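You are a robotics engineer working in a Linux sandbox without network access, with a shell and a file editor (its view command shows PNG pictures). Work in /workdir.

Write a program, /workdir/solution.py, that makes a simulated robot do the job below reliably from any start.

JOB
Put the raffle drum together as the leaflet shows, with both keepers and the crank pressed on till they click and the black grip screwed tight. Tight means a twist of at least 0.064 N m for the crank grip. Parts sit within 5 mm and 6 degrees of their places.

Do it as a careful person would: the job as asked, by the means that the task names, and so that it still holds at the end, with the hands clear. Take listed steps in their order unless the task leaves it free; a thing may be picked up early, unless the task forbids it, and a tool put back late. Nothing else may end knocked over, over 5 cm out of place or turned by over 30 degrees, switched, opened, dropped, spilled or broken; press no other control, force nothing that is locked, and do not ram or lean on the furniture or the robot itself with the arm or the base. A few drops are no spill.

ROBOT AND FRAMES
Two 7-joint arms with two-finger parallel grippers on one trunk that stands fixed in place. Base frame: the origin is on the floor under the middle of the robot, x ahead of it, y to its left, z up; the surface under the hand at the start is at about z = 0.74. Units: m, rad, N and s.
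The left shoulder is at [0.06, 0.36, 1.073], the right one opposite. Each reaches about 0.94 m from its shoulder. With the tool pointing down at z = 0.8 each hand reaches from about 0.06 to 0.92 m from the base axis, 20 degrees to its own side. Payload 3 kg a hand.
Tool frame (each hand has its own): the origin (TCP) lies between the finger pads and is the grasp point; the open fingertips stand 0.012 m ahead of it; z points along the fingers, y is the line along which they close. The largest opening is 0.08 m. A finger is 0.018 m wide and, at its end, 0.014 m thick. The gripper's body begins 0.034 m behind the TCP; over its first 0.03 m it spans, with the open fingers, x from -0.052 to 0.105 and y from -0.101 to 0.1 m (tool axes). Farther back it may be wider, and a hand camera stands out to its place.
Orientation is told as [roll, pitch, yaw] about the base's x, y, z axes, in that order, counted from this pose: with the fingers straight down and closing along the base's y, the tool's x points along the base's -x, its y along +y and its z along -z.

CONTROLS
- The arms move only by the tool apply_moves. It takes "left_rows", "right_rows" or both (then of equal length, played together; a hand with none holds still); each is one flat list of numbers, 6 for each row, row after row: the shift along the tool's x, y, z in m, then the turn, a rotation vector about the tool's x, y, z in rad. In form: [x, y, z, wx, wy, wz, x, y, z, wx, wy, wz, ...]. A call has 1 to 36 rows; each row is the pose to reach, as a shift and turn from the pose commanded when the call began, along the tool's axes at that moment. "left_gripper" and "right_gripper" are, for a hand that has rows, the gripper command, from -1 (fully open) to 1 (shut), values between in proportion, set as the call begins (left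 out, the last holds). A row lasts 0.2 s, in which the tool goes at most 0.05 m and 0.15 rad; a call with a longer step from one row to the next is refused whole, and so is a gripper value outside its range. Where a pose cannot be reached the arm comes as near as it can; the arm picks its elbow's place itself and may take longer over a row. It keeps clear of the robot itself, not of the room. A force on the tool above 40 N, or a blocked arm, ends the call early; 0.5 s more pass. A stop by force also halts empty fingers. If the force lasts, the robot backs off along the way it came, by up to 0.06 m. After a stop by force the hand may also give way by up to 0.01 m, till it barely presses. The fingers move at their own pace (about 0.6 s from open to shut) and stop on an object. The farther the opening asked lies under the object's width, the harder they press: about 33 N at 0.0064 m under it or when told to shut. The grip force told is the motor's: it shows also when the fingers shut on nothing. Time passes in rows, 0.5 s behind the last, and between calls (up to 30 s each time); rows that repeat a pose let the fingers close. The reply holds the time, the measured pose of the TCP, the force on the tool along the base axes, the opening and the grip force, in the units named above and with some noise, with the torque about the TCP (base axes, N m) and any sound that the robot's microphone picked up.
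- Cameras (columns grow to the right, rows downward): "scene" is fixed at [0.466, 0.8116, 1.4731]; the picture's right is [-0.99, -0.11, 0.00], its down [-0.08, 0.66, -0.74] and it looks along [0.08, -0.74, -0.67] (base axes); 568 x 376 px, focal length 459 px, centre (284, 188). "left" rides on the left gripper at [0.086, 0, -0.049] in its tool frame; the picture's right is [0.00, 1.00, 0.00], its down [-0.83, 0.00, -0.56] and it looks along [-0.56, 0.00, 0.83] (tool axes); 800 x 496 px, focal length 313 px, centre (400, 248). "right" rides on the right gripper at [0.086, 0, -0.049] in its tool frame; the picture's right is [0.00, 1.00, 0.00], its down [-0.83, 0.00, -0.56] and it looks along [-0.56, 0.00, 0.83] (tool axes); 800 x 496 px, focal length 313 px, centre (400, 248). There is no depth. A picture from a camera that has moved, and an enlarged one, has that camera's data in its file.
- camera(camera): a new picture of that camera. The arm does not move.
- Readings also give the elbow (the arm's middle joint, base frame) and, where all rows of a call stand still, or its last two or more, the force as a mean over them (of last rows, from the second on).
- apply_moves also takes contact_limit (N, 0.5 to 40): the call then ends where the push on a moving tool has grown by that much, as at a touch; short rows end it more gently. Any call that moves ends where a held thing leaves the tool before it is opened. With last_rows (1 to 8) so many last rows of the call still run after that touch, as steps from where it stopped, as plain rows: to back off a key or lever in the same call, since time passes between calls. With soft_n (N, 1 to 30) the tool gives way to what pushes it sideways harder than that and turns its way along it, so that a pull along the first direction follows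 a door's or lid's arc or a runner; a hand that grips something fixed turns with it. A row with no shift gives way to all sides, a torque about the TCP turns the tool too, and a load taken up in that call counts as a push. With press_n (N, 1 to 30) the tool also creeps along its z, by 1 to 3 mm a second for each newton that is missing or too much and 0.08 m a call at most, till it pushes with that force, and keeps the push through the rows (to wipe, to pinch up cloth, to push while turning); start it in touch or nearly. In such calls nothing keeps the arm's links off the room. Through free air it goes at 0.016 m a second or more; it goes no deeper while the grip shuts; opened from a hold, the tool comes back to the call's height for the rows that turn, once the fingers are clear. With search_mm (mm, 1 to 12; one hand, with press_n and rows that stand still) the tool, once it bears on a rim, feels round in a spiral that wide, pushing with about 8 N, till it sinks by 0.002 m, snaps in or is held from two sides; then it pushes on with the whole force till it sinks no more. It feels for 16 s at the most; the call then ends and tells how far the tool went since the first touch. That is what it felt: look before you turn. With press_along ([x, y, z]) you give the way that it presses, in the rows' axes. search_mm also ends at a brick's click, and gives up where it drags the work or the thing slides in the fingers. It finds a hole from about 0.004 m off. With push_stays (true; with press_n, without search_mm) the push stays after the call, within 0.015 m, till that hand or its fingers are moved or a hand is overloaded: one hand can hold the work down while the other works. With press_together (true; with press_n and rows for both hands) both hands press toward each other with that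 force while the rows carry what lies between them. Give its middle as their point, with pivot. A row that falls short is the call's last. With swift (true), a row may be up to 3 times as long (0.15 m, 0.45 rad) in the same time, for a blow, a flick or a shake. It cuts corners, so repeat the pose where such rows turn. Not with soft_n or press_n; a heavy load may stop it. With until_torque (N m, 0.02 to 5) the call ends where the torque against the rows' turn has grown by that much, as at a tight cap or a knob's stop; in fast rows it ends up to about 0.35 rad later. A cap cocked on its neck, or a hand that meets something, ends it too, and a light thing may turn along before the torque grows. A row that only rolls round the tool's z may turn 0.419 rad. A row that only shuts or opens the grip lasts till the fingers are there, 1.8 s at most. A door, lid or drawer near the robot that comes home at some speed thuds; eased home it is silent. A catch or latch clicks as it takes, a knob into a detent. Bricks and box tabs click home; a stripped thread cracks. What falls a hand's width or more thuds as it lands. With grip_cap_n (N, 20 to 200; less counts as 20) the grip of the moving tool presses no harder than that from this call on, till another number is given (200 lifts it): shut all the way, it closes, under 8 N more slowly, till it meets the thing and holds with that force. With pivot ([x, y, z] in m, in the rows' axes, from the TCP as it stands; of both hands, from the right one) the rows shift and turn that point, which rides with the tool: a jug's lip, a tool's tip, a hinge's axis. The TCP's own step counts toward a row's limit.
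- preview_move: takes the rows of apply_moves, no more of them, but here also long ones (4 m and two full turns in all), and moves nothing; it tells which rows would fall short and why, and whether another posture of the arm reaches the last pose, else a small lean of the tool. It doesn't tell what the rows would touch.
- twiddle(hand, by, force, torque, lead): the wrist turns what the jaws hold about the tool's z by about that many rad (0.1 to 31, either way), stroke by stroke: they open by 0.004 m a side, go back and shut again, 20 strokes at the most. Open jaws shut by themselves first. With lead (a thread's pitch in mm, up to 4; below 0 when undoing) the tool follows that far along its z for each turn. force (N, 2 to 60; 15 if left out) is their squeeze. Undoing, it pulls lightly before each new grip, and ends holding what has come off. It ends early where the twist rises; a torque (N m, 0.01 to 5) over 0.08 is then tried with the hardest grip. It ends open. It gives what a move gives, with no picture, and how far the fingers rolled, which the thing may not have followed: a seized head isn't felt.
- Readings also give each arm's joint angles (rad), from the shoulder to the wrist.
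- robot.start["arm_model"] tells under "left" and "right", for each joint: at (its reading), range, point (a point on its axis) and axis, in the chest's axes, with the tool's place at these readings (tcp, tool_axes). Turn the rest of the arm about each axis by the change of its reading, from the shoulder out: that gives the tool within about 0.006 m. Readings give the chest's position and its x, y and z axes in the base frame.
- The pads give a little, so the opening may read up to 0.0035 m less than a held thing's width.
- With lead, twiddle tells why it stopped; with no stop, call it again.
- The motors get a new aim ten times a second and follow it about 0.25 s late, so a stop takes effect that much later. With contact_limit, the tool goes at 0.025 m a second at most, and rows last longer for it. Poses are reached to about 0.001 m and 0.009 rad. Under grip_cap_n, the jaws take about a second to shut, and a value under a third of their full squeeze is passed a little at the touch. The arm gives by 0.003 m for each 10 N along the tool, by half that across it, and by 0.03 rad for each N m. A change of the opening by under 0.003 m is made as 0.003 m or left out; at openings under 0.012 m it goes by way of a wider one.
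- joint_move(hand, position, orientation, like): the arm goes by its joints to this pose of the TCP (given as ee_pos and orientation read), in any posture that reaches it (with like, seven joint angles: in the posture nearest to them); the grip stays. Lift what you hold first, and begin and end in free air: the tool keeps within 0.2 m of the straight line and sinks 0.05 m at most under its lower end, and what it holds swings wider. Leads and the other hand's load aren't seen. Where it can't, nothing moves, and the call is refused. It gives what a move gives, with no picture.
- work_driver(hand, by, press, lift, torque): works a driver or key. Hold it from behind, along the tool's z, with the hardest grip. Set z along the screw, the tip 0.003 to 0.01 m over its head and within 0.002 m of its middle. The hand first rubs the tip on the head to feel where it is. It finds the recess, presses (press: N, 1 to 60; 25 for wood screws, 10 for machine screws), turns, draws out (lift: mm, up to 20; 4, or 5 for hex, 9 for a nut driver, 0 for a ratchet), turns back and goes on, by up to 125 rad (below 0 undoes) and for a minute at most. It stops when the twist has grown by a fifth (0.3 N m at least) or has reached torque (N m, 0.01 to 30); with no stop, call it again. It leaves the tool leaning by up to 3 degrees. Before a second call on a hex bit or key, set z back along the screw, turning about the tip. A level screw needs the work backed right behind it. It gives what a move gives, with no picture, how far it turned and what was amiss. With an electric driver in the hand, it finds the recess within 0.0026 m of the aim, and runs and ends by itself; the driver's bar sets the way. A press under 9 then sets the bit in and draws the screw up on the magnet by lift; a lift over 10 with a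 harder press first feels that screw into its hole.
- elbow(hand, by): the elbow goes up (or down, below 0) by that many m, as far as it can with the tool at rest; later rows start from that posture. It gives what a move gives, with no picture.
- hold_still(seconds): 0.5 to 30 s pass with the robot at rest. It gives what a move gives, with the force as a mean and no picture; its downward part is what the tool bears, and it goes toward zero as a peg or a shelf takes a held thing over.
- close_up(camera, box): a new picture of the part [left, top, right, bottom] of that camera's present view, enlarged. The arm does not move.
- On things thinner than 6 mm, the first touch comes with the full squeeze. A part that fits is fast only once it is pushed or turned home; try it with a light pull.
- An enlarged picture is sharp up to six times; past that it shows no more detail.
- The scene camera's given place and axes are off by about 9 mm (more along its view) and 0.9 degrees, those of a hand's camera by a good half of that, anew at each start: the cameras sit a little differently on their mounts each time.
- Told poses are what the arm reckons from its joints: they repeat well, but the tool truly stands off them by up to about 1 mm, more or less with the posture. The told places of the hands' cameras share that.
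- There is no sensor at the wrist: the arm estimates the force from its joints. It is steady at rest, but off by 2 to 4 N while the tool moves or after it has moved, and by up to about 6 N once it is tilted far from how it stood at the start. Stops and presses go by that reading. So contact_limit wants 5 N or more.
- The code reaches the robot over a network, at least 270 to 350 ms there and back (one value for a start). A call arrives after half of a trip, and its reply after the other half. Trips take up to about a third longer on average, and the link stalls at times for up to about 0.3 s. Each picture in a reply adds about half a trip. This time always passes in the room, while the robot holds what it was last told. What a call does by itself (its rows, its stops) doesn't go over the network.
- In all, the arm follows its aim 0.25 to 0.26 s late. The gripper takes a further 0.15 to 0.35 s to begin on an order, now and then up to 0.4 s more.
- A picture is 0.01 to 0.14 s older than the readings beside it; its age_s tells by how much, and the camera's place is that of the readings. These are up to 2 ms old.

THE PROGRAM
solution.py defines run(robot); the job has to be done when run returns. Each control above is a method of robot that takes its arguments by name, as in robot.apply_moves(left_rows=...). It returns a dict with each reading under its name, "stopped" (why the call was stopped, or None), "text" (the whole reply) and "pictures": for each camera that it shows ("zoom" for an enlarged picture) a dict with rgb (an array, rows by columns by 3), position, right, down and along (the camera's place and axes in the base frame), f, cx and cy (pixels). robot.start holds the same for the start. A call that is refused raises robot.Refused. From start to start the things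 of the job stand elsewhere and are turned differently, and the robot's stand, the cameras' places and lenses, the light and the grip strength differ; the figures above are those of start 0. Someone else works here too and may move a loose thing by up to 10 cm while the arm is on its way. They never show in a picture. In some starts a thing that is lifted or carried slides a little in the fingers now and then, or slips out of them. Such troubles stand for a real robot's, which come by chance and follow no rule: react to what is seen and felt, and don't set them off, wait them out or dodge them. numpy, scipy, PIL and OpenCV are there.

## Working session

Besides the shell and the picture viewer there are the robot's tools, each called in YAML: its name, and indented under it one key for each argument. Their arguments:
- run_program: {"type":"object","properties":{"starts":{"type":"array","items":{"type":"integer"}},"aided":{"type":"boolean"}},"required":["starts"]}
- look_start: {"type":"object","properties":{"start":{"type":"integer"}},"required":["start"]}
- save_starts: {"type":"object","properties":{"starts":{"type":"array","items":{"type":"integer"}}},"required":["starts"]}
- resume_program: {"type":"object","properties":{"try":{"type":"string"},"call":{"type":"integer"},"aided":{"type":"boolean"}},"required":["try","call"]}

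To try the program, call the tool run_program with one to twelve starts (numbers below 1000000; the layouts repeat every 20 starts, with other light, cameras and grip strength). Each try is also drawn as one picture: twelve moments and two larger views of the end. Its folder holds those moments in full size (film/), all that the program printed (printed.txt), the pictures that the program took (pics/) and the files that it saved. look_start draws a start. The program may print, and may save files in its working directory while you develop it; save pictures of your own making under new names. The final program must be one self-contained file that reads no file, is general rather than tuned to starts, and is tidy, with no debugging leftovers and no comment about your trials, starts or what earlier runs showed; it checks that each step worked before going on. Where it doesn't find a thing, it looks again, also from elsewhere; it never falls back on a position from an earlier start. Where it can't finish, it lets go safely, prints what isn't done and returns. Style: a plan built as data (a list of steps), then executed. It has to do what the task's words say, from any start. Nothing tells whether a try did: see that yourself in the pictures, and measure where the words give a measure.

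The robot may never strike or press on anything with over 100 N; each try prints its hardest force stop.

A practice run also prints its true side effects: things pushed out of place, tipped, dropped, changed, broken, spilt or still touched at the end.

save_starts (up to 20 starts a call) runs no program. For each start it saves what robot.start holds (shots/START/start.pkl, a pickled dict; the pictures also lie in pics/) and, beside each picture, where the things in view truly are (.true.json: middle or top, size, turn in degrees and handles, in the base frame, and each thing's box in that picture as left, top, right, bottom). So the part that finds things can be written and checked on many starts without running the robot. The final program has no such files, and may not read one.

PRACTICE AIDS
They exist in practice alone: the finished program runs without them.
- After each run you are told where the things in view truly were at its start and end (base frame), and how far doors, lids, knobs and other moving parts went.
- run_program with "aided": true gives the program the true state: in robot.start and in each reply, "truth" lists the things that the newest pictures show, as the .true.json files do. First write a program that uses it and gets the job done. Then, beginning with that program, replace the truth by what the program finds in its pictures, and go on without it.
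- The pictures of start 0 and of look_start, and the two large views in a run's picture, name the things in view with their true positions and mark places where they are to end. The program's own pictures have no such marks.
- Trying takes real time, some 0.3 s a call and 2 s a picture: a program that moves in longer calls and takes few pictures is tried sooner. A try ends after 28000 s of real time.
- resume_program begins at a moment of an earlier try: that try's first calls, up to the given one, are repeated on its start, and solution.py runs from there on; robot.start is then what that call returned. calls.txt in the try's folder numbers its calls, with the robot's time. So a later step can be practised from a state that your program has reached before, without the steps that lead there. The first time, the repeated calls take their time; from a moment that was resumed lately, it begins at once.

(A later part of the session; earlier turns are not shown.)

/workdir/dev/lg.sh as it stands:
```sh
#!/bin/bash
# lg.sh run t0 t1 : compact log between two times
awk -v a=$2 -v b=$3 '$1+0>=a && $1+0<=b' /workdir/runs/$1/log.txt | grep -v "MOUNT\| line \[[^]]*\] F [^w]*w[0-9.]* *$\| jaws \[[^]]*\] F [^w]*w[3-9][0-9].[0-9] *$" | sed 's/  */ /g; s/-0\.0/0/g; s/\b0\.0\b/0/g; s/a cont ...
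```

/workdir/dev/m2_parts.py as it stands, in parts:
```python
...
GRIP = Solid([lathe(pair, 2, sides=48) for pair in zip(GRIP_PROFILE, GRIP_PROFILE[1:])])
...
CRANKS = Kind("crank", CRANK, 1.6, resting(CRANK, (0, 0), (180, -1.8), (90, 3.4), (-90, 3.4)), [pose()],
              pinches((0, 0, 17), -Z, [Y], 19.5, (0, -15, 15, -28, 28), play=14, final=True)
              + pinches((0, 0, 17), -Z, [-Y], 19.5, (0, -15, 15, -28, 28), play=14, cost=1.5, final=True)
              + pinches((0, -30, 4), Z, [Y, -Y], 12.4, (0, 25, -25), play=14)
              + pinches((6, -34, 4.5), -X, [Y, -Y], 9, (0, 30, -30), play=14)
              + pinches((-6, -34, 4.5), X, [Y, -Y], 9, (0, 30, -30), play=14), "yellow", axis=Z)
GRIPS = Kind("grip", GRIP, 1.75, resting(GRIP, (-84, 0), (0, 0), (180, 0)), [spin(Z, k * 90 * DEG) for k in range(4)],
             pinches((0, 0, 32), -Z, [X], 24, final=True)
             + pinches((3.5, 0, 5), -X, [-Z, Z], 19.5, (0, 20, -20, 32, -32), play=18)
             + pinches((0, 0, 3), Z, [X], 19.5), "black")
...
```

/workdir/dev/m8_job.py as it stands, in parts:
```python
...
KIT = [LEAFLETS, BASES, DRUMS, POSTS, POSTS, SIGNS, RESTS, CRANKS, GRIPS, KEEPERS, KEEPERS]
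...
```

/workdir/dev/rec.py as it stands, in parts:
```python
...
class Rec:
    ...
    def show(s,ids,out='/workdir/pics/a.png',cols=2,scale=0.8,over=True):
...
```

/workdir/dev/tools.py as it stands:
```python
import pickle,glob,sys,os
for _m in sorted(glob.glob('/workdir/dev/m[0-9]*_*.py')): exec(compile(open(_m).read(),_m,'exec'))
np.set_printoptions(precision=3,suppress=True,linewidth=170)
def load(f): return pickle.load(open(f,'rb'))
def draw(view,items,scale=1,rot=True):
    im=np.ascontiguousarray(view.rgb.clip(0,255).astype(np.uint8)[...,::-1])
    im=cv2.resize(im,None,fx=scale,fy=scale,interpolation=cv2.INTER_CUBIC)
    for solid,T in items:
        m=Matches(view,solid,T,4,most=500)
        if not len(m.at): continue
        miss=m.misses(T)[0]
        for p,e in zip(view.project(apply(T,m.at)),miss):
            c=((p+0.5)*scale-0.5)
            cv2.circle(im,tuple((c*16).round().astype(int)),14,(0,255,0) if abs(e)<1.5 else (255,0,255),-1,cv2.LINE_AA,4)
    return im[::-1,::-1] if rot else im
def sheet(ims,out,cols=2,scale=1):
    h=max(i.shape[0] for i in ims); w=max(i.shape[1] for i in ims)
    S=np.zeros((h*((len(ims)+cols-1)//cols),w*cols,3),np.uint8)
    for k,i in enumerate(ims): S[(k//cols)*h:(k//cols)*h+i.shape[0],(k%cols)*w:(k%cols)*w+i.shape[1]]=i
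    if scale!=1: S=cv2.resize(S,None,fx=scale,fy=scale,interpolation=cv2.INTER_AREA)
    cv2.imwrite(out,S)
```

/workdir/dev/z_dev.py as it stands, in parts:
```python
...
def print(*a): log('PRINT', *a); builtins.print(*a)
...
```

```bash
cd /workdir && export OMP_NUM_THREADS=1 OPENBLAS_NUM_THREADS=1 && W=125 dev/lg.sh 028_start90 660 690 | grep -v "sight base" | head -22;  W=125 dev/lg.sh 028_start90 718 750 | head; python3 - <<'E'
exec(open('dev/rec.py').read())
a=Rec('028_start94').show([85,86],out=None)+Rec('028_start84').show([102,103],out=None)
R=Rec('028_start90'); ids=[r[2][0] for r in R.rec if r[0]=='load' and KIT[r[1]] is GRIPS][-2:]; a+=R.show(ids,out=None)
sheet(a,'pics/a.png',2,0.9)
E
```

```text
 666.3 . l touch [0.2 0.7 -0.3 | -0.1 -0.3 -0.1] F [0.8, -0.6, -0.2] w30.0 
 666.3 sight drum [66] 0.83/0.72 [0 0 -0.3 | 1.2 0.1 0] seat[-4.0 -0.1 0.1 | 178.9 0.2 0.2]
 666.3 sight drum [65, 66] 0.79/0.90 [-0.1 0 -0.1 | 0 0 -0.1] seat[-4.1 -0.2 0.2 | 178.9 0.3 0.2]
 669.1 . l touch [-0.5 0.2 0.3 | 0.2 0.2 -0.1] F [0.1, 0.2, -0.5] w30.0 
 672.5 . l touch [-0.5 -0.1 -8.7 | 0.2 0.2 -0.1] F [0, 0.1, 0.7] w30.0 stopped in row 13 (left hand): the force on the tool c
 674.0 sight drum [67] 0.91/0.71 [1.0 -0.1 0 | 0.4 0 0.1] seat[-3.1 0 0.2 | 179.3 0.2 0.3]
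 674.0 load grip 68 0.83 0.83 [0 -0.1 0 | -0.3 0 0.4] vs grasp [0.2 -0.1 -0.1 | -0.3 0 0.4] 
 674.0 sight drum [68] 0.61/0.06 [3.1 -0.1 0.3 | 3.2 -0.2 0.1] seat[-0.1 0.1 0 | -177.4 0 0]
 674.0 sight crank [68] 0.70/0.44 [0 0.9 -1.3 | -0.2 -0.6 -2.6] seat[0.7 0.9 0 | 0 0 -1.5]
 674.0 height 63.0
 680.4 . r touch [0.3 0.4 0.3 | -0.5 0 -0.1] F [-0.7, -1.6, -2.3] w23.5 
 680.4 load grip 69 0.83 0.83 [0.1 0 0 | -0.2 0 0] vs grasp [0.3 0 -0.1 | -0.5 0 0.4] 
 680.4 sight drum [68, 69] 0.72/0.06 [3.1 0 0.3 | 3.3 -0.2 0.1] seat[0 0 0 | -177.4 0 0]
 680.4 sight crank [68, 69] 0.59/0.44 [-1.7 -1.3 -0.6 | 0.2 -0.1 4.2] seat[-1.1 -0.3 -0.6 | 0.1 -0.1 2.7]
 680.4 height 19.4
 685.4 . r touch [-0.7 0.2 0.4 | -0.3 -0.2 0.4] F [-1.0, -1.2, -2.1] w23.5 
 688.2 . r touch [-0.3 0 -15.3 | -0.4 0 0.2] F [-1.3, -2.1, -2.3] w23.5 stopped in row 5 (right hand): the force on the tool 
 688.2 height 12.3
 719.1 . r touch [0 -0.4 -11.5 | 0.1 0 0.1] F [-1.6, -2.1, -2.2] w23.5 stopped in row 7 (right hand): the force on the tool c
 719.1 height 8.5
 723.8 . r touch [0 -0.4 -11.4 | 0.1 0 0.1] F [-1.2, -3.0, -2.0] w23.5 stopped in row 8 (right hand): the force on the tool c
 723.8 height 8.4
 728.1 . r touch [-0.2 -0.4 -11.1 | -0.3 -0.2 0.1] F [-1.1, -3.1, -3.2] w23.5 stopped in row 7 (right hand): the force on the
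 728.1 height 8.1
 733.4 . r touch [0.4 0.4 -2.1 | 0.1 -0.2 -0.4] F [-0.1, -6.1, -2.4] w23.5 
 733.4 height -0.9
```

View /workdir/pics/a.png

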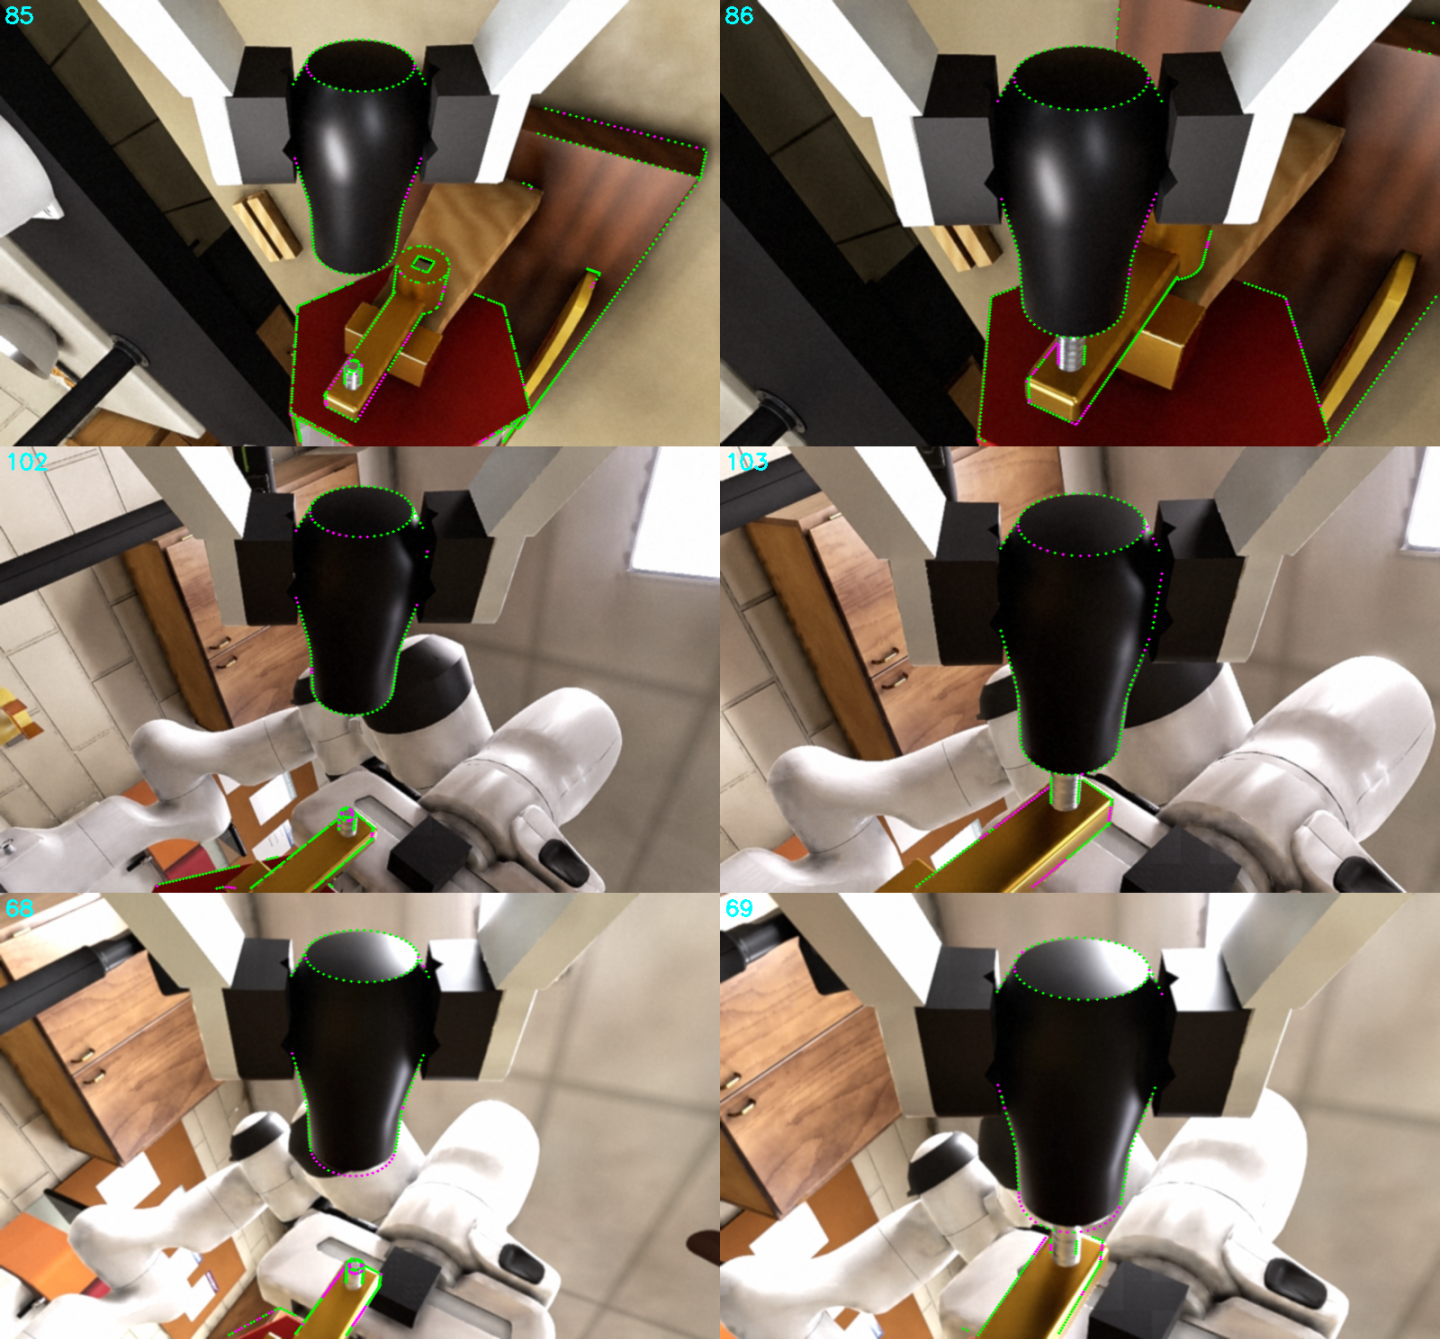

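```bash
cd /workdir && export OMP_NUM_THREADS=1 OPENBLAS_NUM_THREADS=1
W=125 dev/lg.sh 028_start85 823 925 | grep -v "sight base.*0.00/\|sight \(leaf\|keeper\|grip\|sign rest\)" | head -50; python3 - <<'E'
exec(open('dev/rec.py').read())
R=Rec('028_start85'); ids=[r[2][0] for r in R.rec if r[0]=='load' and KIT[r[1]] is CRANKS]; print(ids)
n=ids[-2]; a=R.show([n-1,n,n+2,n+4],out=None)
sheet(a,'pics/a.png',2,0.9)
E
```

```text
 823.2 SEAT crank left g[0] c0.3 at[0.587, 0.08, 0.868]
 830.0 STEADY right crank
 830.0 TAKE post right g[] c2.2 at[0.497, 091, 0.769]
 847.5 . r touch [0.5 -0.1 0.5 | 0.1 -0.1 -0.2] F [-0.3, -0.2, 0.5] w75.6 
 849.0 . r touch [0.4 -0.2 0.5 | 0.1 -0.1 -0.2] F [-0.4, -0.2, 0.6] w75.6 
 850.9 load crank 96 0.73 0.73 [0 0 0 | 0 0 -0.3] vs grasp [0.2 0 -0.1 | 0 0 -0.3] 
 850.9 sight base [96] 0.45/0.20 [-0.7 -0.2 0 | 0 0 -0.4] 
 850.9 sight drum [96] 0.52/0.29 [-1.1 1.0 1.0 | 3.3 0 0] seat[-0.8 0.4 0.4 | 12.5 0 0]
 850.9 height 68.3
 856.7 . l touch [-0.3 0.5 0.4 | 0.1 0 0.2] F [-1.9, 1.0, 1.6] w19.0 
 856.7 load crank 97 0.71 0.71 [0 0 0 | -0.1 0 0.3] vs grasp [0.2 0 -0.2 | -0.1 -0.1 0] 
 856.7 sight base [96, 97] 0.37/0.21 [-0.9 -0.6 0 | 0 0 0] 
 856.7 sight drum [96, 97] 0.45/0.31 [0.7 0.8 -0.2 | 23.2 0 0] seat[-0.2 1.1 0.4 | 35.6 0 0]
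 856.7 PRINT Setback while trying to press the crank on till it clicks: the drum isn't where it was.
 856.7 SURVEY
 893.0 sight base [98, 100] 0.48/0.56 [-2.3 -0.8 0 | 0 0 -1.7] 
 893.0 sight drum [99, 101] 0.32/0.93 [0 1.0 -0.5 | 12.1 0 0] seat[-0.8 1.4 0.1 | 24.6 0 0]
 893.0 roll [-95.0, -293.0, -209.0, -216.0, -141.0, -283.0]
 893.0 sight post [99, 101] 0.64/0.44 [-1.2 -0.2 -0.1 | -0.1 1.7 0.3] seat[1.0 -0.5 0.3 | -0.1 0.7 -0.5]
 893.0 sight post [99, 101] 0.72/0.09 [-3.7 -10.8 0 | 0 -1.7 0] seat[-4.1 -10.9 -0.1 | 0 -2.9 0]
 893.0 sight sign [99, 101] 0.32/0.55 [-0.3 -1.2 0.2 | 2.4 0.3 0.7] seat[-0.2 -0.4 0.1 | 2.6 0.2 0.6]
 893.0 on_a_seat base 0.00 False
 893.0 search base False False
 893.0 on_a_seat drum 0.00 False
 893.0 search drum [0.968, -0.295, 0.809] False
 893.0 on_a_seat sign 0.00 False
 893.0 search sign [0.619, 015, 0.744] False
 918.9 examine drum [102, 103] False
[69, 96, 97, 106]
```

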